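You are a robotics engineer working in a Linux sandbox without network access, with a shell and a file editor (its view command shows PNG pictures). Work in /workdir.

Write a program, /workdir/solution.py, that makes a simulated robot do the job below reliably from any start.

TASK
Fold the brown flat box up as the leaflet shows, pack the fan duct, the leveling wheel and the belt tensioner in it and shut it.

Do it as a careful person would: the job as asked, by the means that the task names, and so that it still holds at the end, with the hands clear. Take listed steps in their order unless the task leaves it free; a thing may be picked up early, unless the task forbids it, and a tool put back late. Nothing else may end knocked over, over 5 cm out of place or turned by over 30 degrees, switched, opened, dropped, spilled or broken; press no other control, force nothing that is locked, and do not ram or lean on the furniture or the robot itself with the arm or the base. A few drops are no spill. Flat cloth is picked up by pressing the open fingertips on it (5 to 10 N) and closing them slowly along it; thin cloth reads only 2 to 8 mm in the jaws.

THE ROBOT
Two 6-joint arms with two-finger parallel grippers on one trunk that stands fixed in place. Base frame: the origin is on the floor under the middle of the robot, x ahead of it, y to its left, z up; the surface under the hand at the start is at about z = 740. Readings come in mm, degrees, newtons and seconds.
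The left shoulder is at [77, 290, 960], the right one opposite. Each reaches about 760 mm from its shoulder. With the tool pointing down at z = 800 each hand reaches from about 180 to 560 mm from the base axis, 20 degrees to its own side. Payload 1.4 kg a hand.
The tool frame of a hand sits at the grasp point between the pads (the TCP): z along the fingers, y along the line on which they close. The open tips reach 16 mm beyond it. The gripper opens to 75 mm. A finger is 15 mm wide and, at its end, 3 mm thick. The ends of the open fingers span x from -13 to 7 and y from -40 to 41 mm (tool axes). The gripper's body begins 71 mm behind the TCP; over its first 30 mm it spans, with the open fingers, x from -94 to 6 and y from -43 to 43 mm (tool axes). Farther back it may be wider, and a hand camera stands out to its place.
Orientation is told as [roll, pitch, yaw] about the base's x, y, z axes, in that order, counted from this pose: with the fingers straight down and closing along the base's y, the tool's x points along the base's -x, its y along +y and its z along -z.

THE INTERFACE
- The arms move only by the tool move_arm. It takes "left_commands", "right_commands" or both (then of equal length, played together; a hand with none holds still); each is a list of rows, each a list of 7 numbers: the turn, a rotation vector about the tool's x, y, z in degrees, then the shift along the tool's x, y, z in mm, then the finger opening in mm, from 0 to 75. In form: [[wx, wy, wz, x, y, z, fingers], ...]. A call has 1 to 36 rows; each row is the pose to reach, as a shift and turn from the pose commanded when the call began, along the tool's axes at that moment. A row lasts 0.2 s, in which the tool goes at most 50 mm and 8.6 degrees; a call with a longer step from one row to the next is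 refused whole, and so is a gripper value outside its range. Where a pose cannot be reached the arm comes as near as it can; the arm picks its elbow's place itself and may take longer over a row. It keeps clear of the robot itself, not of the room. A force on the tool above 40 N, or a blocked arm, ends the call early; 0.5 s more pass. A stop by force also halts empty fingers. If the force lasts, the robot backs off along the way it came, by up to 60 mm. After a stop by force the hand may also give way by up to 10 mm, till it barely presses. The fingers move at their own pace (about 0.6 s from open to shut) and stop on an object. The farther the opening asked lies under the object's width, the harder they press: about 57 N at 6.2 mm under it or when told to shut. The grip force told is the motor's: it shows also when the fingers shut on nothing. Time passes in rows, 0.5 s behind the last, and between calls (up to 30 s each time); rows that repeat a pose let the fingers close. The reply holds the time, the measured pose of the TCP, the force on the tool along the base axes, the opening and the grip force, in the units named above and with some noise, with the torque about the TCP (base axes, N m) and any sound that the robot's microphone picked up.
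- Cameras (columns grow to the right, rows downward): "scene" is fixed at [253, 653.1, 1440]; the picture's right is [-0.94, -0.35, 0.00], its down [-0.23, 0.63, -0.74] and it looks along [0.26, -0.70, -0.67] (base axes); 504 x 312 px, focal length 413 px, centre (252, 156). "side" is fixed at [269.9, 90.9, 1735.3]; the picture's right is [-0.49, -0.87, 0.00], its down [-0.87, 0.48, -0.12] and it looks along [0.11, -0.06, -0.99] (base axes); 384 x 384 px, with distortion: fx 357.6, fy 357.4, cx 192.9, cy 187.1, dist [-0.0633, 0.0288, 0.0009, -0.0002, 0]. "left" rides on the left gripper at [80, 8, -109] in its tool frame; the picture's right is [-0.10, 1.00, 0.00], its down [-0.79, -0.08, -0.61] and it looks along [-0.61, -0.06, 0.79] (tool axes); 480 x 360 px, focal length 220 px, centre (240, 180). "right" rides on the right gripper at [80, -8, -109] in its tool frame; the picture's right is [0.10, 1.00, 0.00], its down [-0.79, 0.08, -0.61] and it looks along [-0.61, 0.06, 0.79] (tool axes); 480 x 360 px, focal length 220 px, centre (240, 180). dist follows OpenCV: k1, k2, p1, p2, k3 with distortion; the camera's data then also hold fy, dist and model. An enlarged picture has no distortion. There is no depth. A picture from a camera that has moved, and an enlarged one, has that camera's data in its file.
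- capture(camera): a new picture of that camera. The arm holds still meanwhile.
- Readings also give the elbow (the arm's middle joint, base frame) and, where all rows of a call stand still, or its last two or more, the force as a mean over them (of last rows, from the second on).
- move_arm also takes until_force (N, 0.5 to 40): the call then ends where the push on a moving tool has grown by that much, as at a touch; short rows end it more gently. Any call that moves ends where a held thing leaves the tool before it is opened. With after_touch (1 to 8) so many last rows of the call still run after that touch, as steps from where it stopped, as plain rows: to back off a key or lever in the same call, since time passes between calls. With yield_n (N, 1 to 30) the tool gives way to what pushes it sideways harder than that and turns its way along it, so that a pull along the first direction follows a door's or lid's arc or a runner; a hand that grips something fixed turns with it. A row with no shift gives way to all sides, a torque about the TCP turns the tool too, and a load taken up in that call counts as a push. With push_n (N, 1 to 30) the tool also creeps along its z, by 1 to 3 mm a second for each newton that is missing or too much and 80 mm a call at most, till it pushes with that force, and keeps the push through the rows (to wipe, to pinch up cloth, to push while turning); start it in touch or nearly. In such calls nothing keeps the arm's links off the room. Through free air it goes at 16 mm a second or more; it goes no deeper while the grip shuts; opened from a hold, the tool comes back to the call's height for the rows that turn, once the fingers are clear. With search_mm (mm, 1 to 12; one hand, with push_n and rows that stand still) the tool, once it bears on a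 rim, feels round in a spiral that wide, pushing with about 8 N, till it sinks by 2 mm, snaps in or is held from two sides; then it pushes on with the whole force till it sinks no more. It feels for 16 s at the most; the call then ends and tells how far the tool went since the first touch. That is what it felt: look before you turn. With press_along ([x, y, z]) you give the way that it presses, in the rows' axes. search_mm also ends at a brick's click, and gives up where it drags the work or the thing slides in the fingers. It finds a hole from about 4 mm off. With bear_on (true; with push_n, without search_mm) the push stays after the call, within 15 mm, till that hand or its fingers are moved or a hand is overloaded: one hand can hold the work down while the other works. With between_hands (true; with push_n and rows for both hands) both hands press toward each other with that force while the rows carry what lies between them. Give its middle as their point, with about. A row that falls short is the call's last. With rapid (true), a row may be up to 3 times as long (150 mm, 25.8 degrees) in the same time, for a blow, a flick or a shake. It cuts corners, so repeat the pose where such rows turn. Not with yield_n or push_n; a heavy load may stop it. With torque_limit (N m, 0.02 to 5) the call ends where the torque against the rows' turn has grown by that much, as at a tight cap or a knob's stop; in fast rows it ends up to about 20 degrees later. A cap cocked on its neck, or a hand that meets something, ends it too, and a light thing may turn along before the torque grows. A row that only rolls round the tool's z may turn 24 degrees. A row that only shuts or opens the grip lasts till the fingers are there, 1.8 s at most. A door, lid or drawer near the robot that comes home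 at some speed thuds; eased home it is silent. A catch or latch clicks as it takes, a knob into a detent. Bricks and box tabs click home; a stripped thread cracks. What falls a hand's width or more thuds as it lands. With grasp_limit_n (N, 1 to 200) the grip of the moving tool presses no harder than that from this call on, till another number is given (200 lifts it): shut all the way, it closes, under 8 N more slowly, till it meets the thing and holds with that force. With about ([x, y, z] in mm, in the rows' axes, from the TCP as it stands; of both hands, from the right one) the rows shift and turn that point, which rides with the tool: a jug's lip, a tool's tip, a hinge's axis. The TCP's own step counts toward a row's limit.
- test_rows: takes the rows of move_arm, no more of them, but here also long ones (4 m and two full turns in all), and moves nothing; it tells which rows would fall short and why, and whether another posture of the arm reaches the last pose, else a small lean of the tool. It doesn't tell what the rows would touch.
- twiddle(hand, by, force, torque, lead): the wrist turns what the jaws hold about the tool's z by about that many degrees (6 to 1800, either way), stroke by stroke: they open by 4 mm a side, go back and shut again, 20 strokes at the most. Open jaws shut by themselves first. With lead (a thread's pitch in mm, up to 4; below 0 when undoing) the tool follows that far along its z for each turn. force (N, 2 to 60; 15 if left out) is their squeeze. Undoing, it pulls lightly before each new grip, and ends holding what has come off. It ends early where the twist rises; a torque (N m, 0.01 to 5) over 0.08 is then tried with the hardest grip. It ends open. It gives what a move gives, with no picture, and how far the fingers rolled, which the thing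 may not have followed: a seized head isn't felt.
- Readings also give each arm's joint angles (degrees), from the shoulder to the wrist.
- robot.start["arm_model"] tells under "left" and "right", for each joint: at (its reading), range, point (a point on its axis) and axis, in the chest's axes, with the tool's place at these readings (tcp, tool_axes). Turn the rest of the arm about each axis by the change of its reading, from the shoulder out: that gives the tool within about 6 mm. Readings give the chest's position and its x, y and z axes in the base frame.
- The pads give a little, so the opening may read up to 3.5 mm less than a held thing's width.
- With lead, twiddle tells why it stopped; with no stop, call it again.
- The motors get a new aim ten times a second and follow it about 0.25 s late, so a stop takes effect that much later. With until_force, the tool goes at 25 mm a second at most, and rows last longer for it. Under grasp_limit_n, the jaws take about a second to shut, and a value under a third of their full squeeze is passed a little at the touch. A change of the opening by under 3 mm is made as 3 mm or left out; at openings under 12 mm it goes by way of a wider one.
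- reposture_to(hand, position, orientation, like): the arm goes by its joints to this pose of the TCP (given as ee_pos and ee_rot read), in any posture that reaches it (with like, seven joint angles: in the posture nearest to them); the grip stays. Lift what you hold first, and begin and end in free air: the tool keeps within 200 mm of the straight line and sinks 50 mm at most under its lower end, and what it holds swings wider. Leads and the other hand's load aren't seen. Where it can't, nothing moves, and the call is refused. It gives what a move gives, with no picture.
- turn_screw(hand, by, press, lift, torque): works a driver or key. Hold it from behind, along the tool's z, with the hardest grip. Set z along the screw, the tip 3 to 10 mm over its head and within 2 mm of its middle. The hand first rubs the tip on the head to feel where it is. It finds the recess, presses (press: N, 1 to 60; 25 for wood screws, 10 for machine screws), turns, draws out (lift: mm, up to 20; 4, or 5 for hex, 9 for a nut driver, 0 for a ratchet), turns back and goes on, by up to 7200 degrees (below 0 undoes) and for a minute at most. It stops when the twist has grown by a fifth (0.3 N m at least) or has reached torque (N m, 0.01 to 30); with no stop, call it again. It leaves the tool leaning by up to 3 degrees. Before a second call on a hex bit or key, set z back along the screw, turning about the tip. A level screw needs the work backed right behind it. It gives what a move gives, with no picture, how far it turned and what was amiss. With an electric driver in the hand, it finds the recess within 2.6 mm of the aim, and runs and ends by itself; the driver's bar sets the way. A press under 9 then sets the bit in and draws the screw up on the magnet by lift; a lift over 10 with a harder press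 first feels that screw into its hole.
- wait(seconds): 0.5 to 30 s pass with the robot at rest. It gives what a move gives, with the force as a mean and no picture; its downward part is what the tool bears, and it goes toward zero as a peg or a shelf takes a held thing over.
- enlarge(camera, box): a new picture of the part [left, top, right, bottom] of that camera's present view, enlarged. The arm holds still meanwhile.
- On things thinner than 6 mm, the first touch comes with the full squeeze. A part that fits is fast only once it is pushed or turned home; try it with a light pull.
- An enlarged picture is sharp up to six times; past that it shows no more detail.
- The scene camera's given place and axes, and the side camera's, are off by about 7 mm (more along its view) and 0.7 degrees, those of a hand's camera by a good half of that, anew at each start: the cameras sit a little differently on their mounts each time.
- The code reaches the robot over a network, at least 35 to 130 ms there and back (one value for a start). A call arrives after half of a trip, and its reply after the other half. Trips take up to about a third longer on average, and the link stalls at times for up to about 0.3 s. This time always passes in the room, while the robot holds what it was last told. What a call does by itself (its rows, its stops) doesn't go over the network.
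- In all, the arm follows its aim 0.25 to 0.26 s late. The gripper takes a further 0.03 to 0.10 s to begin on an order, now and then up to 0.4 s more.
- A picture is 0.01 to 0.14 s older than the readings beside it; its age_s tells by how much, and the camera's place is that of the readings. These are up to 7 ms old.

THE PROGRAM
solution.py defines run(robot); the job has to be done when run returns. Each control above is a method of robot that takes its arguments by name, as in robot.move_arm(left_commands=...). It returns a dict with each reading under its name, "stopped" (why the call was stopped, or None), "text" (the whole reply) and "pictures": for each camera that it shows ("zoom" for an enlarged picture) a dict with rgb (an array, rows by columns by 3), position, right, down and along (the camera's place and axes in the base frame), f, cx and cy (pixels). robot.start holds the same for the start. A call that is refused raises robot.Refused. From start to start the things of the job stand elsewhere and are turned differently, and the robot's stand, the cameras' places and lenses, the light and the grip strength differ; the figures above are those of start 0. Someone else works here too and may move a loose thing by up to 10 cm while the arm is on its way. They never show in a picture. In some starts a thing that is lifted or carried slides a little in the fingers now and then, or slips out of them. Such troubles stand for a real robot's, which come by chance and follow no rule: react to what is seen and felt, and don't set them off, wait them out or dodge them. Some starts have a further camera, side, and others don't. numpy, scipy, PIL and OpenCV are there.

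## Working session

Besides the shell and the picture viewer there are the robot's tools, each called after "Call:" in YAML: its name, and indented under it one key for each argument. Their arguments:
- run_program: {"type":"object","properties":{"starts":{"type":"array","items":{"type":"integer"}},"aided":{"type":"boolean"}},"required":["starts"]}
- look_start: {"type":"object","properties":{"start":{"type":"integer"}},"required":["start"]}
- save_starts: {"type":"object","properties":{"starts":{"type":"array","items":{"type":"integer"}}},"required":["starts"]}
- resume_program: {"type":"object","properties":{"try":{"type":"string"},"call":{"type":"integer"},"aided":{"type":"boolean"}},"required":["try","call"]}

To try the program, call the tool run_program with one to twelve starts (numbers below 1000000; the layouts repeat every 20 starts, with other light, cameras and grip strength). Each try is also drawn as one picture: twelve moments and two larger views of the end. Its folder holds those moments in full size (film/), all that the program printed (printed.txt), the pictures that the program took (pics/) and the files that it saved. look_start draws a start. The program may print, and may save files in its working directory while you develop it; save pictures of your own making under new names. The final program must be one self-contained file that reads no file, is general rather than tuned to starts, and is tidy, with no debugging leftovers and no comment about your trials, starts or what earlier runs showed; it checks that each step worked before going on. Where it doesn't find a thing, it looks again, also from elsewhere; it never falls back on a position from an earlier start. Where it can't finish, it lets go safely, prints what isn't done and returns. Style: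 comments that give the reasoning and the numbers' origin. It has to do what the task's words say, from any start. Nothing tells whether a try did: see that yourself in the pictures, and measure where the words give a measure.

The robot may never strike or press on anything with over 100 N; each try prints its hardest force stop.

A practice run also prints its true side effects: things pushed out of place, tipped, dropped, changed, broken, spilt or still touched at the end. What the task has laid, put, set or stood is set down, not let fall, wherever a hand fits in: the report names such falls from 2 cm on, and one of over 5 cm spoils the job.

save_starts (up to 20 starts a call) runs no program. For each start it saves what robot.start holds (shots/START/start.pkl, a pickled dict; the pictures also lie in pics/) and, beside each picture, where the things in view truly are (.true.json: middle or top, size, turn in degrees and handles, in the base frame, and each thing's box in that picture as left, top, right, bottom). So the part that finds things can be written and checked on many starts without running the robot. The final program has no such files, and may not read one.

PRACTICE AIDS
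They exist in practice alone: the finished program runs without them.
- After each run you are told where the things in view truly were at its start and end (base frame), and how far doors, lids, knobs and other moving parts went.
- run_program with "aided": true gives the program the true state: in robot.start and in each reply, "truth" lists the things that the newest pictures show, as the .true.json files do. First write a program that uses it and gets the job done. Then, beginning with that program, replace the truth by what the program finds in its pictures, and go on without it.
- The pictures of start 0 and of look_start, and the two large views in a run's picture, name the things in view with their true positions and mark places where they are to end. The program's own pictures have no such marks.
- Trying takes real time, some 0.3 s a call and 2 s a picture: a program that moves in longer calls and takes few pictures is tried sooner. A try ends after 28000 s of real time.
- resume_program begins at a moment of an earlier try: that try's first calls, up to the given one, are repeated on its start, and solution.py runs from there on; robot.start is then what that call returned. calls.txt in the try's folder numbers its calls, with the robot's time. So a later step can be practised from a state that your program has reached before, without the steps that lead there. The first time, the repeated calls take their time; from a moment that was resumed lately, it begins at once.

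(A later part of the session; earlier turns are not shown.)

```bash
cd /workdir; wc -l src/*.py; cat src/mk.sh; cat src/a_geo.py src/b_arm.py
```

```text
  106 src/a_geo.py
  183 src/b_arm.py
   89 src/c_box.py
  361 src/d_eyes.py
   77 src/e_parts.py
  273 src/f_worker.py
  519 src/g_job.py
   15 src/h_run.py
  126 src/z_dev.py
 1749 total
# usage: mk.sh final | mk.sh RESUME STOP   (RESUME: None or "('try', step)")
cd /workdir/src
if [ "$1" = final ]; then cat [a-h]_*.py > ../solution.py
else (cat [a-g]_*.py z_dev.py; echo "RESUME = $1; STOP = $2") > ../solution.py; fi
python3 -m py_compile ../solution.py
import re
from collections import namedtuple
from contextlib import suppress
from functools import partial

import cv2
import numpy as np
from scipy.optimize import least_squares
from scipy.spatial import ConvexHull
from scipy.spatial.transform import Rotation

X, Y, Z = np.eye(3)
DOWN = np.diag([-1.0, 1.0, -1.0])       # the tool's axes with the fingers straight down
HANDS = ('left', 'right')
OTHER = {'left': 'right', 'right': 'left'}
SIDE = {'left': 1, 'right': -1}
TABLE = 740.0
TIP = 16.0                              # the fingertips lie this far beyond the TCP


class Snag(Exception):
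    """A move was cut short or a thing was not where it should be: let go, look and try again."""


class Trouble(Exception):
    """A step did not work, and trying again did not help."""


# ---------------------------------------------------------------- geometry

def unit(v):
    v = np.asarray(v, float)
    return v / np.linalg.norm(v)


def cos_sin(deg):
    return np.cos(np.radians(deg)), np.sin(np.radians(deg))


def turn(vector):
    """Rotation matrix of a rotation vector in degrees."""
    return cv2.Rodrigues(np.radians(np.asarray(vector, float)))[0]


def rot(axis, deg):
    return turn(unit(axis) * deg)


def turn_of(R):
    """Rotation vector, in degrees, of a rotation matrix."""
    return np.degrees(Rotation.from_matrix(R).as_rotvec())


def pose(p=(0, 0, 0), R=np.eye(3)):
    T = np.eye(4)
    T[:3, :3], T[:3, 3] = R, p
    return T


def inv(T):
    return pose(-T[:3, :3].T @ T[:3, 3], T[:3, :3].T)


def apply(T, p):
    return np.asarray(p, float) @ T[:3, :3].T + T[:3, 3]


def blend(A, B, s):
    return pose(A[:3, 3] + s * (B[:3, 3] - A[:3, 3]), A[:3, :3] @ turn(s * turn_of(A[:3, :3].T @ B[:3, :3])))


def frame(z, x):
    z = unit(z)
    x = unit(np.asarray(x, float) - z * np.dot(x, z))
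    return np.column_stack([x, np.cross(z, x), z])


def on_table(x, y, yaw):
    return pose([x, y, TABLE], rot(Z, yaw))


def yaw_of(T):
    return np.degrees(np.arctan2(T[1, 0], T[0, 0]))


def leaning(toward, deg, yaw=0.0):
    """Tool axes: fingers down and turned by yaw, then the wrist tipped toward a level direction."""
    return rot(np.cross(Z, toward), deg) @ rot(Z, yaw) @ DOWN



def apart(A, B):
    """The mm and the degrees between two poses."""
    step = inv(A) @ B
    return np.array([np.linalg.norm(step[:3, 3]), np.linalg.norm(turn_of(step[:3, :3]))])


def tip_at(tip, R):
    """The tool pose that has the fingertips at this point."""
    return pose(np.asarray(tip, float) - TIP * R[:, 2], R)


def backed(T, mm):
    return T @ pose([0, 0, -mm])


# ---------------------------------------------------------------- the arms

JOINTS = [0, 1, 3, 4, 5, 6]                         # the third joint never moves
STIFFNESS = np.array([75, 75, 75, 13, 12, 12.0])    # N m/rad: measured torque over lag of each joint


class Arm:
    """Kinematics of one arm, and the command that makes its soft joints give a wanted force."""

    def __init__(self, start, hand):
        model = start['arm_model'][hand]
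        self.chest = pose(start['chest position'], np.array(start['chest axes']).T)
        self.zero = self.latest = np.array(model['at'])[JOINTS]
        self.range = np.array(model['range'])[JOINTS] + [2, -2]
        self.range[2, 0] = 36       # with a straighter elbow the hand strays by centimetres from its reading
        self.points = np.array(model['point'])[JOINTS]
        self.axes = np.array([unit(model['axis'][j]) for j in JOINTS])
        self.tool = pose(model['tcp'], frame(model['tool_axes'][2], model['tool_axes'][0]))
        self.shoulder = apply(self.chest, self.points[0])

    def forward(self, q):
        """Tool pose and Jacobian (mm and rad per rad) at the joint angles q."""
        T, points, axes = self.chest, [], []
        for point, axis, angle in zip(self.points, self.axes, q - self.zero):
            points.append(apply(T, point))
            axes.append(T[:3, :3] @ axis)
            R = turn(axis * angle)
            T = T @ pose(point - R @ point, R)
        T = T @ self.tool
        return T, np.vstack([np.cross(axes, T[:3, 3] - np.array(points)).T, np.array(axes).T])

    def solve(self, T, q, lever=200.0):
        """Joint angles for the pose T, starting from q, and by how many mm they miss it (a radian counts as lever)."""
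        weight = np.array([1, 1, 1, lever, lever, lever])
        for _ in range(60):
            now, J = self.forward(q)
            error = np.r_[T[:3, 3] - now[:3, 3], np.radians(turn_of(T[:3, :3] @ now[:3, :3].T))] * weight
            J = J * weight[:, None]
            for _ in range(3):      # a joint that would go past its stop is left out, and the others make up for it
                step = np.degrees(np.linalg.solve(J.T @ J + 25 * np.eye(6), J.T @ error))
                J[:, np.where(step < 0, q <= self.range[:, 0], q >= self.range[:, 1])] = 0
            if np.abs(step).max() < 0.01:
                break
            q = np.clip(q + step * min(1, 20 / np.abs(step).max()), self.range[:, 0], self.range[:, 1])
        return q, np.linalg.norm(error)

    def nearest(self, T, q):
        """Like solve; but out of reach the tool leans rather than misses its place."""
        q, miss = self.solve(T, q)
        return (self.solve(T, q, 40.0)[0] if miss > 0.3 else q), miss

    def posture(self, T):
        """Elbow-up joint angles for the pose T, or for the nearest pose that they allow."""
        found = [self.nearest(T, self.latest)]
        if found[0][1] > 0.3:
            wrist = apply(T, [-44, 0, -200]) - self.shoulder
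            heading = -np.degrees(np.arctan2(wrist[1], wrist[0]))
            found += [self.nearest(T, np.array([heading, 20, 88, 70, 90, roll])) for roll in (70, -70)]
        self.latest = min(found, key=lambda one: round(one[1] / 3))[0]
        return self.latest

    def sway(self, q):
        """Shift (mm) and turn (degrees) of the tool for each of its errors.

        They are: a degree in each joint, a mm along each axis at the arm's foot, and a mm and a degree
        along each axis at the tool.
        """
        J = self.forward(q)[1]
        return np.c_[np.r_[np.radians(J[:3]), J[3:]], np.eye(6, 3), np.eye(6)]

    def pushing(self, T, force):
        """The pose to command so that the tool rests at T while its tips push with this force."""
        q = self.posture(T)
        torque = self.forward(q)[1].T @ np.r_[force, np.cross(TIP * T[:3, 2], force)] / 1000
        return self.forward(q + np.degrees(torque / STIFFNESS))[0]


class Hands:
    """Moves both hands through absolute poses and keeps the last readings."""

    def __init__(self, robot):
        self.robot, self.last = robot, robot.start
        self.arm = {h: Arm(robot.start, h) for h in HANDS}
        self.command = {h: (self.read(h), self.gap(h)) for h in HANDS}
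        self.adrift = set()     # the hands whose commanded pose is not known exactly
        self.clicks = 0

    def read(self, hand):
        roll, pitch, yaw = self.last[hand + '_ee_rot']
        return pose(self.last[hand + '_ee_pos'], rot(Z, yaw) @ rot(Y, pitch) @ rot(X, roll) @ DOWN)

    def joints(self, hand):
        return np.array(self.last[hand + '_joint angles'])[JOINTS]

    def gap(self, hand):
        return self.last[hand + '_finger_gap']

    def keep(self, reply):
        self.last = reply
        self.clicks += str(reply.get('heard')).count('click')

    def wait(self, seconds):
        self.keep(self.robot.wait(seconds=seconds))

    def go(self, paths, mm=30.0, deg=7.0, rest=0, resumes=4, **options):
        """Play {hand: [(pose, opening), ...]} together in rows of at most mm and deg, then rest for some rows."""
        reachable = {h: self.within_reach(h, r) for h, r in self.in_steps(paths, mm, deg).items()}
        # Near a straight elbow a short way takes a wide swing of the joints; at over 7 degrees a row the arm sways.
        swings = np.max([swing for _, swing in reachable.values()], axis=0)
        rows = self.in_steps({h: r for h, (r, _) in reachable.items()}, 49, 8.4, np.ceil(swings / 7))
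        rows = {h: r + r[-1:] * rest for h, r in rows.items()}
        count = max(map(len, rows.values()))
        for first in range(0, count, 36):
            commands = {h + '_commands': [self.row(h, *row) for row in r[first:first + 36]] for h, r in rows.items()}
            self.keep(self.robot.move_arm(**commands, **options))
            short = {key.split()[0]: text for key, text in self.last.items() if 'out of reach' in key}
            trouble = self.last['stopped'] or ' '.join(short.values())
            named = re.search(r'row (\d+)', trouble)
            last = min(first + (int(named.group(1)) if named else 36), count) - 1
            self.command.update({h: r[last] for h, r in rows.items()})
            if not trouble:
                continue
            ahead = {h: rows[h][last:] if h in rows else [self.command[h]] for h in HANDS}
            if self.last['stopped']:
                # A stop makes the measured poses the commanded ones, for both hands. Card that slides off a
                # finger gives a stop, too; then the move goes on, and the look after it tells what came of it.
                slight, reset = 'left the tool' in trouble, HANDS
            else:
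                slight = all(float(miss) < 9 for miss in re.findall(r'([\d.]+) (?:mm|degrees)', trouble))
                reset = () if slight else short
                self.adrift.update(short)
            self.command.update({h: (self.read(h), self.command[h][1]) for h in reset})
            if not (slight and resumes):
                raise Snag(trouble)
            return self.go(ahead, mm, deg, 0, resumes - 1, **options)

    def anchor(self, hand):
        """Rows are relative, so one that fell short leaves an offset. This takes it out; call it in free air."""
        if hand in self.adrift:
            T = self.command[hand][0]
            with suppress(self.robot.Refused):
                self.keep(self.robot.reposture_to(
                    hand=hand, position=T[:3, 3].tolist(), like=self.last[hand + '_joint angles'],
                    orientation=Rotation.from_matrix(T[:3, :3] @ DOWN).as_euler('xyz', degrees=True).tolist()))
                self.adrift.remove(hand)

    def in_steps(self, paths, mm, deg, least=None):
        """The paths cut into rows of at most mm and deg, equally many for each hand."""
        count = max(map(len, paths.values()))
        paths = {h: [self.command[h]] + p + p[-1:] * (count - len(p)) for h, p in paths.items()}
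        rows = {h: [] for h in paths}
        for i, n in enumerate(np.ones(count) if least is None else least):
            n = int(max(1, n, *(np.ceil(max(apart(p[i][0], p[i + 1][0]) / [mm, deg])) for p in paths.values())))
            for h, p in paths.items():
                (A, a), (B, b) = p[i:i + 2]
                rows[h] += [(blend(A, B, k / n), a + (b - a) * k / n) for k in range(1, n + 1)]
        return rows

    def within_reach(self, hand, rows):
        """The rows, each moved to the nearest pose that the joints allow; and how far each swings the upper arm."""
        arm, out = self.arm[hand], []
        joints = [arm.nearest(self.command[hand][0], self.joints(hand))[0]]
        for T, gap in rows:
            q, miss = arm.nearest(T, joints[-1])
            out.append((arm.forward(q)[0] if miss > 0.3 else T, gap))
            joints.append(q)
        return out, np.abs(np.diff(joints, axis=0))[:, :3].max(1)

    def row(self, hand, T, gap):
        step = inv(self.command[hand][0]) @ T
        return [float(v) for v in (*turn_of(step[:3, :3]), *step[:3, 3], np.clip(gap, 0, 75))]

    def way_to(self, hand, goal, level):
        """A way up, across at level(x, y) and down to the goal. It is even in the joints, so the wrist unwinds."""
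        def raised(T):
            return pose([*T[:2, 3], max(T[2, 3], level(T[:2, 3]))], T[:3, :3])
        arm, (start, gap) = self.arm[hand], self.command[hand]
        if all(apart(start, goal[0]) < [45, 25]):
            return [goal]
        first, last = arm.solve(start, self.joints(hand))[0], arm.posture(goal[0])
        across = [(raised(arm.forward(first + s * (last - first))[0]), gap + s * (goal[1] - gap))
                  for s in np.linspace(0, 1, 7)[1:-1]]
        return [(raised(start), gap)] + across + [goal]
```

```bash
cd /workdir; cat src/c_box.py src/d_eyes.py
```

```text
# ---------------------------------------------------------------- the box
# Box frame: origin on the table under the middle of the bottom, x toward the lid, z up.
# The outlines (mm) were measured in close pictures of the flat blank.

CARD = 3.0
SCOOP = 7.0         # height of a fingertip that slips under a raised edge; any lower, it may jam on the table


def both_halves(half):
    return half + [(x, -y) for x, y in half[::-1]]


def blank():
    """name: (parent, point on the crease, direction from the crease to the free edge, outline)."""
    panels = {
        'bottom': (None, (0, 0), (1, 0), both_halves([(-66.5, 81.5), (66.5, 81.5)])),
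        'front wall': ('bottom', (-66.5, 0), (-1, 0), both_halves([(-109.7, 83), (-66.5, 83)])),
        'wall top': ('front wall', (-109.7, 0), (-1, 0), both_halves([(-116.2, 79), (-109.7, 79)])),
        'inner wall': ('wall top', (-116.2, 0), (-1, 0), both_halves(
            [(-158, 28), (-160.5, 28), (-160.5, 61), (-158, 61), (-158, 77), (-116.2, 79)])),
        'back wall': ('bottom', (66.5, 0), (1, 0), both_halves([(66.5, 81.5), (110, 81.5)])),
        'lid': ('back wall', (110, 0), (1, 0), both_halves([(110, 77), (233, 77)])),
        'lid flap': ('lid', (233, 0), (1, 0), both_halves([(233, 71.5), (268, 60)])),
    }
    for hand, s in zip(HANDS, (1, -1)):
        def mirrored(*points):
            return [(x, s * y) for x, y in points][::s]
        side = hand + ' side'
        panels[side] = ('bottom', (0, s * 81.5), (0, s), mirrored((-63, 81.5), (-63, 125), (63.3, 125), (63.3, 81.5)))
        panels[hand + ' front ear'] = (side, (-63, s * 104), (-1, 0), mirrored(
            (-119.5, 85), (-119.5, 113), (-101.5, 123), (-63, 123), (-63, 85)))
        panels[hand + ' back ear'] = (side, (63.3, s * 104), (1, 0), mirrored(
            (63.3, 85), (63.3, 123), (95, 123), (114, 112), (114, 85)))
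        panels[hand + ' lid wing'] = ('lid', (171.5, s * 77), (0, s), mirrored(
            (117, 77), (124, 92), (138, 104), (156, 111.5), (213.5, 111.5), (226, 77)))
    return panels


PANELS = blank()
CREASES = [name for name in PANELS if name != 'bottom']


def crease_frame(name):
    """In the flat blank: origin on the crease, x toward the free edge, z out of the inner face."""
    _, point, out, _ = PANELS[name]
    return pose([*point, CARD / 2], frame(Z, [*out, 0]))


CREASE_FRAME = {name: crease_frame(name) for name in PANELS}


def folded(angles):
    """For each panel, the motion from its place in the flat blank to its place at these angles."""
    motion = {'bottom': np.eye(4)}
    for name in CREASES:
        C = CREASE_FRAME[name]
        motion[name] = motion[PANELS[name][0]] @ C @ pose(R=turn(-Y * angles.get(name, 0.0))) @ inv(C)
    return motion


def panel_frame(name, angles):
    """The crease frame of a panel, carried along to where the panel stands at these angles."""
    return folded(angles)[name] @ CREASE_FRAME[name]




def bending(crease, angles, panel, r, off, moment):
    """A point r along a panel and off behind it, and the force there that gives the crease this moment (N mm)."""
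    point = apply(panel_frame(panel, angles), [r, 0, -off])
    C = panel_frame(crease, angles)
    axis, radius = -C[:3, 1], point - C[:3, 3]
    radius -= axis * (radius @ axis)
    return point, moment * np.cross(axis, radius) / (radius @ radius)


def bearing(crease, angles, panel, edge, r, R, moment):
    """Tip, axes and force of a finger that bends a crease from behind a panel, with its tip r along the panel.

    A finger that stands steeper than the panel bears on the panel's edge instead of with its tip.
    """
    P = panel_frame(panel, angles)
    out, _, inward = -R[:, 2] @ P[:3, :3]
    slope = np.clip(inward / max(out, 0.1) + 0.17, 0, 1)        # 0.17 is the finger's own taper
    force = bending(crease, angles, panel, np.interp(slope, [0, 0.2], [r, edge]), 0, moment)[1]
    force -= P[:3, 0] * np.linalg.norm(force) * slope * 0.6
    tip = apply(P, [r, 0, -4 - (edge - r) * slope])
    tip[2] = max(tip[2], SCOOP)
    return tip, R, force


# ---------------------------------------------------------------- seeing the box

SLOTS = [[(-63.5, y), (-58.5, y), (-58.5, y + 35), (-63.5, y + 35)] for y in (27, -62)]
BROWN = 0.45            # log(red/blue) of the card, over that of the table, under any light


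def solid(points):
    """The planes (outward normal, offset) of the convex body round these points."""
    return np.unique(ConvexHull(points).equations.round(6), axis=0)


def block(x, y, z):
    return [(a, b, c) for a in x for b in y for c in z]


def hand_solids(gap, margin):
    """Fingers, body, camera and wrist in the tool frame, grown by a margin."""
    fingers = [block((-5, 7), (s * gap / 2, s * (gap / 2 + 3)), (TIP,))
               + block((-50, 7), (s * gap / 2, s * (gap / 2 + 9)), (-14,))
               + block((-95, 7), (s * gap / 2, s * (gap / 2 + 28)), (-58, -72)) for s in (1, -1)]
    rest = [block((-95, 7), (-52, 52), (-66, -135)), block((0, 100), (-30, 30), (-89, -135)),
            block((-86, -2), (-42, 42), (-135, -290))]
    return [solid(part) - [0, 0, 0, margin] for part in fingers + rest]


def moved(planes, T):
    return planes @ inv(T)


def cast(eye, rays, solids):
    """For each ray and solid, how far along the ray it is met (inf where it is missed)."""
    planes = np.vstack(solids)
    firsts = np.cumsum([0] + [len(s) for s in solids[:-1]])
    slope = rays @ planes[:, :3].T + 1e-9
    t = -(planes[:, :3] @ eye + planes[:, 3]) / slope
    enter = np.maximum.reduceat(np.where(slope < 0, t, 0), firsts, axis=1)
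    leave = np.minimum.reduceat(np.where(slope > 0, t, np.inf), firsts, axis=1)
    return np.where(enter < leave, enter, np.inf)


def rim_points():
    """Rows of (panel, x, y, outward x, outward y) every 5 mm along all outlines of the blank."""
    rows = []
    outlines = [(k, PANELS[name][3], 1) for k, name in enumerate(PANELS)] + [(0, slot, -1) for slot in SLOTS]
    for k, outline, outward in outlines:
        corners = np.array(outline, float)
        outward *= np.sign(cv2.contourArea(np.float32(corners), True))
        for a, b in zip(corners, np.roll(corners, -1, 0)):
            n = int(round(np.linalg.norm(b - a) / 5 - 0.2))
            along = unit(b - a)
            rows += [(k, *(a + (b - a) * (i + 0.5) / n), outward * along[1], -outward * along[0]) for i in range(n)]
    return np.array(rows)


RIM = rim_points()
RIM_PANEL = RIM[:, 0].astype(int)
SOLIDS = [solid([(x, y, z) for x, y in PANELS[name][3] for z in (0, CARD)]) for name in PANELS]


def rim_at(angles, inset=0):
    """The rim points, so many mm in from the edges, in the box frame."""
    motions = np.array(list(folded(angles).values()))[RIM_PANEL]
    return (motions[:, :3, :2] @ (RIM[:, 1:3] - inset * RIM[:, 3:])[..., None])[..., 0] + motions[:, :3, 3]


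def hangs_on(name, crease):
    return name is not None and (name == crease or hangs_on(PANELS[name][0], crease))


HANGS = np.array([[hangs_on(name, crease) for crease in CREASES] for name in PANELS])


def camera_pose(data):
    return pose(data['position'], frame(data['along'], data['right']))


def table_colour(data):
    """The table's log colour. It fills most of a first picture, and no large thing there is richer in blue."""
    pixels = np.log(cv2.blur(data['rgb'], (5, 5)).reshape(-1, 3) + 6.0)
    return np.median(pixels[pixels[:, 2] > np.percentile(pixels[:, 2], 70)], axis=0)


class Picture:
    """A hand camera's picture in log colours over the table's, and how the hands stood when it was taken."""

    def __init__(self, data, hand, hands, mount, white):
        self.hand, self.rgb = hand, data['rgb']
        self.f, self.centre = data['f'], np.array([data['cx'], data['cy']]) - 0.5
        self.readings = {h: (camera_pose(data) @ inv(mount) if h == hand else hands.read(h),
                             hands.arm[h].sway(hands.joints(h))) for h in HANDS}
        self.level = np.log(cv2.GaussianBlur(np.float32(self.rgb), (0, 0), 0.6) + 6) - np.float32(white)
        self.light = self.level[..., 1]
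        self.brown = self.level[..., 0] - self.level[..., 2]
        hue, self.saturation, _ = cv2.split(cv2.cvtColor(cv2.GaussianBlur(np.exp(self.level), (0, 0), 0.7), cv2.COLOR_RGB2HSV))
        self.hue = (hue + 60) % 360 - 60
        self.solids = {h: hand_solids(hands.gap(h), 3 if h == hand else 12) for h in HANDS}
        del self.solids[hand][3:]       # a camera sees neither itself nor its wrist

    def project(self, camera, points):
        p = apply(inv(camera), points)
        return self.centre + self.f * p[..., :2] / np.maximum(p[..., 2:], 1), p[..., 2]

    def rays(self, camera, pixels):
        """Directions through the pixels, of unit length along the camera's axis."""
        return np.c_[(pixels - self.centre) / self.f, np.ones(len(pixels))] @ camera[:3, :3].T

    def ground(self, camera, pixels, height):
        """The points at this height over the table that the pixels show."""
        rays = self.rays(camera, pixels)
        return camera[:3, 3] + rays * (TABLE + height - camera[2, 3]) / np.minimum(rays[:, 2:], -0.01)

    def holds(self, pixels, margin):
        return ((pixels > margin) & (pixels < np.array(self.light.shape[::-1]) - 1 - margin)).all(-1)


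def steps_along(image, pixels, normals, reach):
    """By how much the image falls, from 2 pixels before to 2 pixels after, at each half pixel of each normal."""
    way = np.arange(-reach, reach + 0.25, 0.5)[None, :, None] * normals[:, None]
    profiles = sum(cv2.remap(image, np.float32((pixels + aside * normals[:, ::-1] * [1, -1])[:, None] + way), None,
                             cv2.INTER_LINEAR, borderMode=cv2.BORDER_REPLICATE) for aside in (-2, 0, 2))
    kernel = np.float32([[1, 1, 1, 1, 0, -1, -1, -1, -1]]) / 12
    return cv2.filter2D(profiles, -1, kernel, borderType=cv2.BORDER_REPLICATE)


def edge_offsets(picture, pixels, normals, outline, reach):
    """How far along each normal the nearest fitting edge lies (inf: none within reach).

    The card's outline is a fall in brown; an edge in front of more card is only a change of light.
    """
    if not len(pixels):
        return np.zeros(0)
    brown = steps_along(picture.brown, pixels, normals, reach + 3) / (0.4 * BROWN)
    light = np.abs(steps_along(picture.light, pixels, normals, reach + 3)) / 0.15
    strength = np.where(outline[:, None], brown, light)
    before, here, after = strength[:, 5:-7], strength[:, 6:-6], strength[:, 7:-5]
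    places = np.arange(-reach, reach + 0.25, 0.5) + (after - before) / np.maximum(2 * here - before - after, 1e-6) / 4
    places[(here < 1) | (here < before) | (here <= after)] = np.inf
    return places[np.arange(len(places)), np.abs(places).argmin(1)]


def renewed(belief, indices, values, doubts):
    """A belief (state, covariance) in which these entries start afresh."""
    state, spread = belief[0].copy(), belief[1].copy()
    state[indices] = values
    spread[indices] = spread[:, indices] = 0
    spread[indices, indices] = np.square(doubts)
    return state, spread


Fit = namedtuple('Fit', 'score found share surprise belief flaws')


class Eyes:
    """A Kalman filter on the card's edges in the hand cameras' pictures.

    Its state is the box's place (x, y, yaw), the angle of each crease, and for each hand the errors by which
    it truly lies off its readings (see Arm.sway). So a look also tells how to put a finger where it is meant.
    """
    BOX = np.arange(3)
    ANGLE = {name: 3 + k for k, name in enumerate(CREASES)}
    ERROR = {h: 3 + len(CREASES) + 15 * i + np.arange(15) for i, h in enumerate(HANDS)}

    def __init__(self, robot, hands):
        self.robot, self.hands = robot, hands
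        self.state = np.zeros(self.ERROR['right'][-1] + 1)
        self.spread = np.diag(np.r_[[0.3] * (3 + len(CREASES)), [1, 1, 1.5, 4, 3, 3, 10, 8, 5, *[0.5] * 6] * 2] ** 2)
        self.locked, self.pictures = set(), []
        first = robot.start['pictures']
        self.white = {h: table_colour(first[h]) for h in HANDS}
        self.given_mount = {h: inv(hands.read(h)) @ camera_pose(first[h]) for h in HANDS}
        self.mount = dict(self.given_mount)
        for h in HANDS:
            # Where the hands start, their errors all but cancel at the TCP (to some 4 mm).
            own, shift = np.ix_(self.ERROR[h], self.ERROR[h]), hands.arm[h].sway(hands.joints(h))[:3]
            self.spread[own] = np.linalg.inv(np.linalg.inv(self.spread[own]) + shift.T @ shift / 4 ** 2)

    def box(self):
        return on_table(*self.state[self.BOX])

    def angles(self):
        return {name: self.state[k] for name, k in self.ANGLE.items()}

    def expect(self, indices, values, doubts):
        self.state, self.spread = renewed((self.state, self.spread), indices, values, doubts)

    def lock(self, angles):
        """These creases keep these angles from now on."""
        self.expect([self.ANGLE[name] for name in angles], list(angles.values()), 1)
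        self.locked = set(angles)

    def true(self, hand, reading, state):
        T, sway = reading
        error = sway @ state[self.ERROR[hand]]
        return pose(T[:3, 3] + error[:3], turn(error[3:]) @ T[:3, :3])

    def tool(self, hand):
        """Where the tool truly is."""
        return self.true(hand, (self.hands.read(hand), self.hands.arm[hand].sway(self.hands.joints(hand))), self.state)

    def reading_for(self, hand, T):
        """What the arm must read for the tool to be truly at T."""
        arm, reading = self.hands.arm[hand], T
        for _ in range(2):
            error = arm.sway(arm.posture(reading)) @ self.state[self.ERROR[hand]]
            reading = pose(T[:3, 3] - error[:3], turn(-error[3:]) @ T[:3, :3])
        return reading

    def camera(self, picture, state):
        return self.true(picture.hand, picture.readings[picture.hand], state) @ self.mount[picture.hand]

    def hands_in(self, picture, state):
        return [moved(s, self.true(h, picture.readings[h], state)) for h in HANDS for s in picture.solids[h]]

    def snap(self, *hands):
        self.pictures = [Picture(self.robot.capture(camera=h)['pictures'][h], h, self.hands, self.given_mount[h],
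                                 self.white[h]) for h in hands]
        return self.pictures

    def calibrate(self, hand):
        """Shift the camera on its mount so that the wide open fingertips lie where it shows them.

        This needs a bright background; tells whether it had one.
        """
        picture, mount = self.snap(hand)[0], self.given_mount[hand]
        tips, seen = np.array([[6, s * 39.4, 15.5] for s in (1, -1)]), []
        for left, top in np.int32(picture.project(mount, tips)[0]) - 25:
            window = cv2.resize(picture.rgb[top:top + 50, left:left + 50, 1], None, fx=4, fy=4,
                                interpolation=cv2.INTER_CUBIC)
            dark = window < np.mean(np.percentile(window, (3, 60)))
            labels = cv2.connectedComponents(np.uint8(dark))[1]
            rows, columns = np.nonzero(labels == np.argmax(np.bincount(labels[-1], dark[-1])))
            if np.ptp(columns[rows < rows.min() + 20]) > 44:        # 5 pixels from its end a finger is 8 wide
                return False
            seen.append([left + (columns[rows < rows.min() + 8].mean() + 0.5) / 4 - 0.5, top + rows.min() / 4 - 0.5])

        def misfit(shift):
            return np.r_[(picture.project(pose(shift) @ mount, tips)[0] - seen).ravel(), shift / 8]
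        found = least_squares(misfit, np.zeros(3))
        if found.cost < 5:
            self.mount[hand] = pose(found.x) @ mount
        return found.cost < 5

    def edges(self, picture, state):
        """The card's edges that the picture should show.

        Gives their pixels and normals, whether they are outline, and how each entry of the state shifts them.
        """
        box, camera = on_table(*state[self.BOX]), self.camera(picture, state)
        motions = np.array([box @ M for M in folded({name: state[k] for name, k in self.ANGLE.items()}).values()])
        M = motions[RIM_PANEL]
        middle = (M[:, :3, :2] @ RIM[:, 1:3, None])[..., 0] + M[:, :3, 3] + M[:, :3, 2] * CARD / 2
        pixels, depth = picture.project(camera, middle)
        keep = picture.holds(pixels, 5) & (depth > 30)
        rim, panel, M, middle = RIM[keep], RIM_PANEL[keep], M[keep], middle[keep]
        outward = (M[:, :3, :2] @ rim[:, 3:, None])[..., 0]
        # The plane through the eye and the edge; its normal points off the card.
        across = np.cross(middle - camera[:3, 3], np.cross(M[:, :3, 2], outward))
        across *= np.sign(np.sum(across * outward, 1, keepdims=True) + 1e-9)
        across /= np.linalg.norm(across @ camera[:3, :2], axis=1, keepdims=True)
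        normals = across @ camera[:3, :2]
        # Of the card's two faces, the one that stands out farther makes the edge.
        points = middle + M[:, :3, 2] * CARD / 2 * np.sign(np.sum(across * M[:, :3, 2], 1, keepdims=True))
        pixels, depth = picture.project(camera, points)
        card = [moved(s, T) for s, T in zip(SOLIDS, motions)]
        met = cast(camera[:3, 3], picture.rays(camera, pixels + 2.5 * normals), card + self.hands_in(picture, state))
        met[np.arange(len(panel)), panel] = np.inf
        behind = met[:, :len(card)].min(1) - depth
        keep = np.isinf(met[:, len(card):]).all(1) & (behind > 10)
        panel, points, across = panel[keep], points[keep], across[keep] * picture.f / depth[keep, None]

        def twist(T):
            return np.radians(np.cross(points - T[:3, 3], across))
        slopes = np.zeros((len(points), len(state)))
        slopes[:, self.BOX] = np.c_[across[:, :2], twist(box)[:, 2]]
        for k, name in enumerate(CREASES):
            C = motions[k + 1] @ CREASE_FRAME[name]
            slopes[:, self.ANGLE[name]] = HANGS[panel, k] * (twist(C) @ -C[:3, 1])
        reading = picture.readings[picture.hand]
        slopes[:, self.ERROR[picture.hand]] = -np.c_[across, twist(self.true(picture.hand, reading, state))] @ reading[1]
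        return pixels[keep], normals[keep], np.isinf(behind[keep]), slopes

    def fit(self, pictures, belief):
        """Gauss-Newton steps from a belief, with a narrowing search (pixels) for the edges."""
        state, prior = belief[0], np.linalg.inv(belief[1])
        for reach in (30, 24, 18, 12, 8, 6, 4, 3, 3):
            weight, pull, hits, kinds = prior.copy(), prior @ (belief[0] - state), [], []
            for picture in pictures:
                pixels, normals, outline, slopes = self.edges(picture, state)
                off = np.minimum(edge_offsets(picture, pixels, normals, outline, reach), 999)
                # Inner edges are easily mistaken for one another, so they count little and only at the end.
                w = np.where(outline, 1, 0.25 * (reach <= 4)) / (1 + (2.5 * off / reach) ** 2) ** 2 / (3 + reach ** 2 / 10)
                weight += (slopes.T * w) @ slopes
                pull += slopes.T @ (w * off)
                hits, kinds = np.r_[hits, np.abs(off) < 2], np.r_[kinds, outline]
            state = state + np.linalg.solve(weight, pull)
        surprise = (state - belief[0]) @ prior @ (state - belief[0])
        score = np.sum(np.where(kinds, 2 * hits - 1, 0.75 * hits - 0.25)) - surprise / 4
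        flaws = np.sum(np.where(hits, -0.3, np.where(kinds, 1, 0.4))) + surprise / 2
        return Fit(score, hits @ kinds, hits @ kinds / max(kinds.sum(), 1), surprise, (state, np.linalg.inv(weight)), flaws)

    def best_fit(self, pictures, belief, cases):
        """The fit of the case with the fewest flaws. The first case is the likeliest, so it has a start of five."""
        fits = [self.fit(pictures, renewed(belief, [self.ANGLE[name] for name in case], list(case.values()), 8))
                for case in cases]
        return min(fits, key=lambda fit: fit.flaws - 5 * (fit is fits[0]))

    def search(self, pictures, angles, mm, deg):
        """The places within mm and deg of the last where most card falls on brown and least on the table."""
        spots = rim_at(angles, 8)[::6]
        steps = np.arange(-mm, mm + 1, 12)
        grid = np.array([(*(self.state[:2] + [a, b]), TABLE) for a in steps for b in steps])
        yaws = self.state[2] + np.arange(-deg, deg, 6)
        votes = np.zeros((len(yaws), len(grid)))
        for picture in pictures:
            card = (picture.brown > BROWN / 2) & (picture.light > -1.2)
            ballot = np.pad(np.where(card, 1, np.where(picture.light > -0.5, -3, 0)), 1)
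            camera = self.camera(picture, self.state)
            for k, yaw in enumerate(yaws):
                pixels = picture.project(camera, grid[:, None] + spots @ rot(Z, yaw).T)[0] + 1.5
                column, row = np.clip(pixels, 0, np.array(ballot.shape[::-1]) - 1).astype(int).transpose(2, 0, 1)
                votes[k] += ballot[row, column].sum(1)
        places = []
        for _ in range(4):
            k, i = np.unravel_index(votes.argmax(), votes.shape)
            places.append([*grid[i, :2], yaws[k]])
            alike = np.abs((yaws - yaws[k] + 180) % 360 - 180) < deg / 4, np.linalg.norm(grid - grid[i], axis=1) < mm / 3
            votes[np.ix_(*alike)] = -np.inf
        return places

    def look(self, hands, cases=({},), slack=1.0, stray=(132, 48)):
        """Take pictures and bring the state up to date; tells whether they show the box.

        cases are the angles that the creases just worked on may have, the likeliest first. slack is how far
        (mm) the box may have slid under the hands, and stray how far (mm, degrees) it is sought if it is gone.
        """
        pictures = self.snap(*hands)
        drift = np.zeros(len(self.state))
        drift[self.BOX] = slack, slack, slack / 2.5
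        for name, k in self.ANGLE.items():
            drift[k] = 0 if name in self.locked else 0.2 + 0.015 * abs(self.state[k])     # folded card creeps
        for h in hands:
            # The errors at the tool come of play and load, and half of them are new at each pose.
            passing = self.ERROR[h][9:]
            self.state[passing] /= 2
            self.spread[passing] /= 2
            self.spread[:, passing] /= 2
            drift[passing] = np.repeat([2.2, 0.45], 3) * (1 + np.linalg.norm(self.hands.last[h + '_force']) / 15)
        self.spread += np.diag(drift ** 2)
        belief = self.state, self.spread
        best = self.best_fit(pictures, belief, cases)
        if best.share < 0.75 or best.found < 25 or best.surprise > 40:
            places = [self.state[self.BOX]] + self.search(pictures, {**self.angles(), **cases[0]}, *stray)
            others = [self.best_fit(pictures, renewed(belief, self.BOX, place, [15, 15, 6]), cases) for place in places]
            other = max(others, key=lambda fit: fit.score)
            best = other if other.score > best.score + 5 else best
        if best.share < 0.6 or best.found < 25:
            return False
        self.state, self.spread = best.belief
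        return True
```

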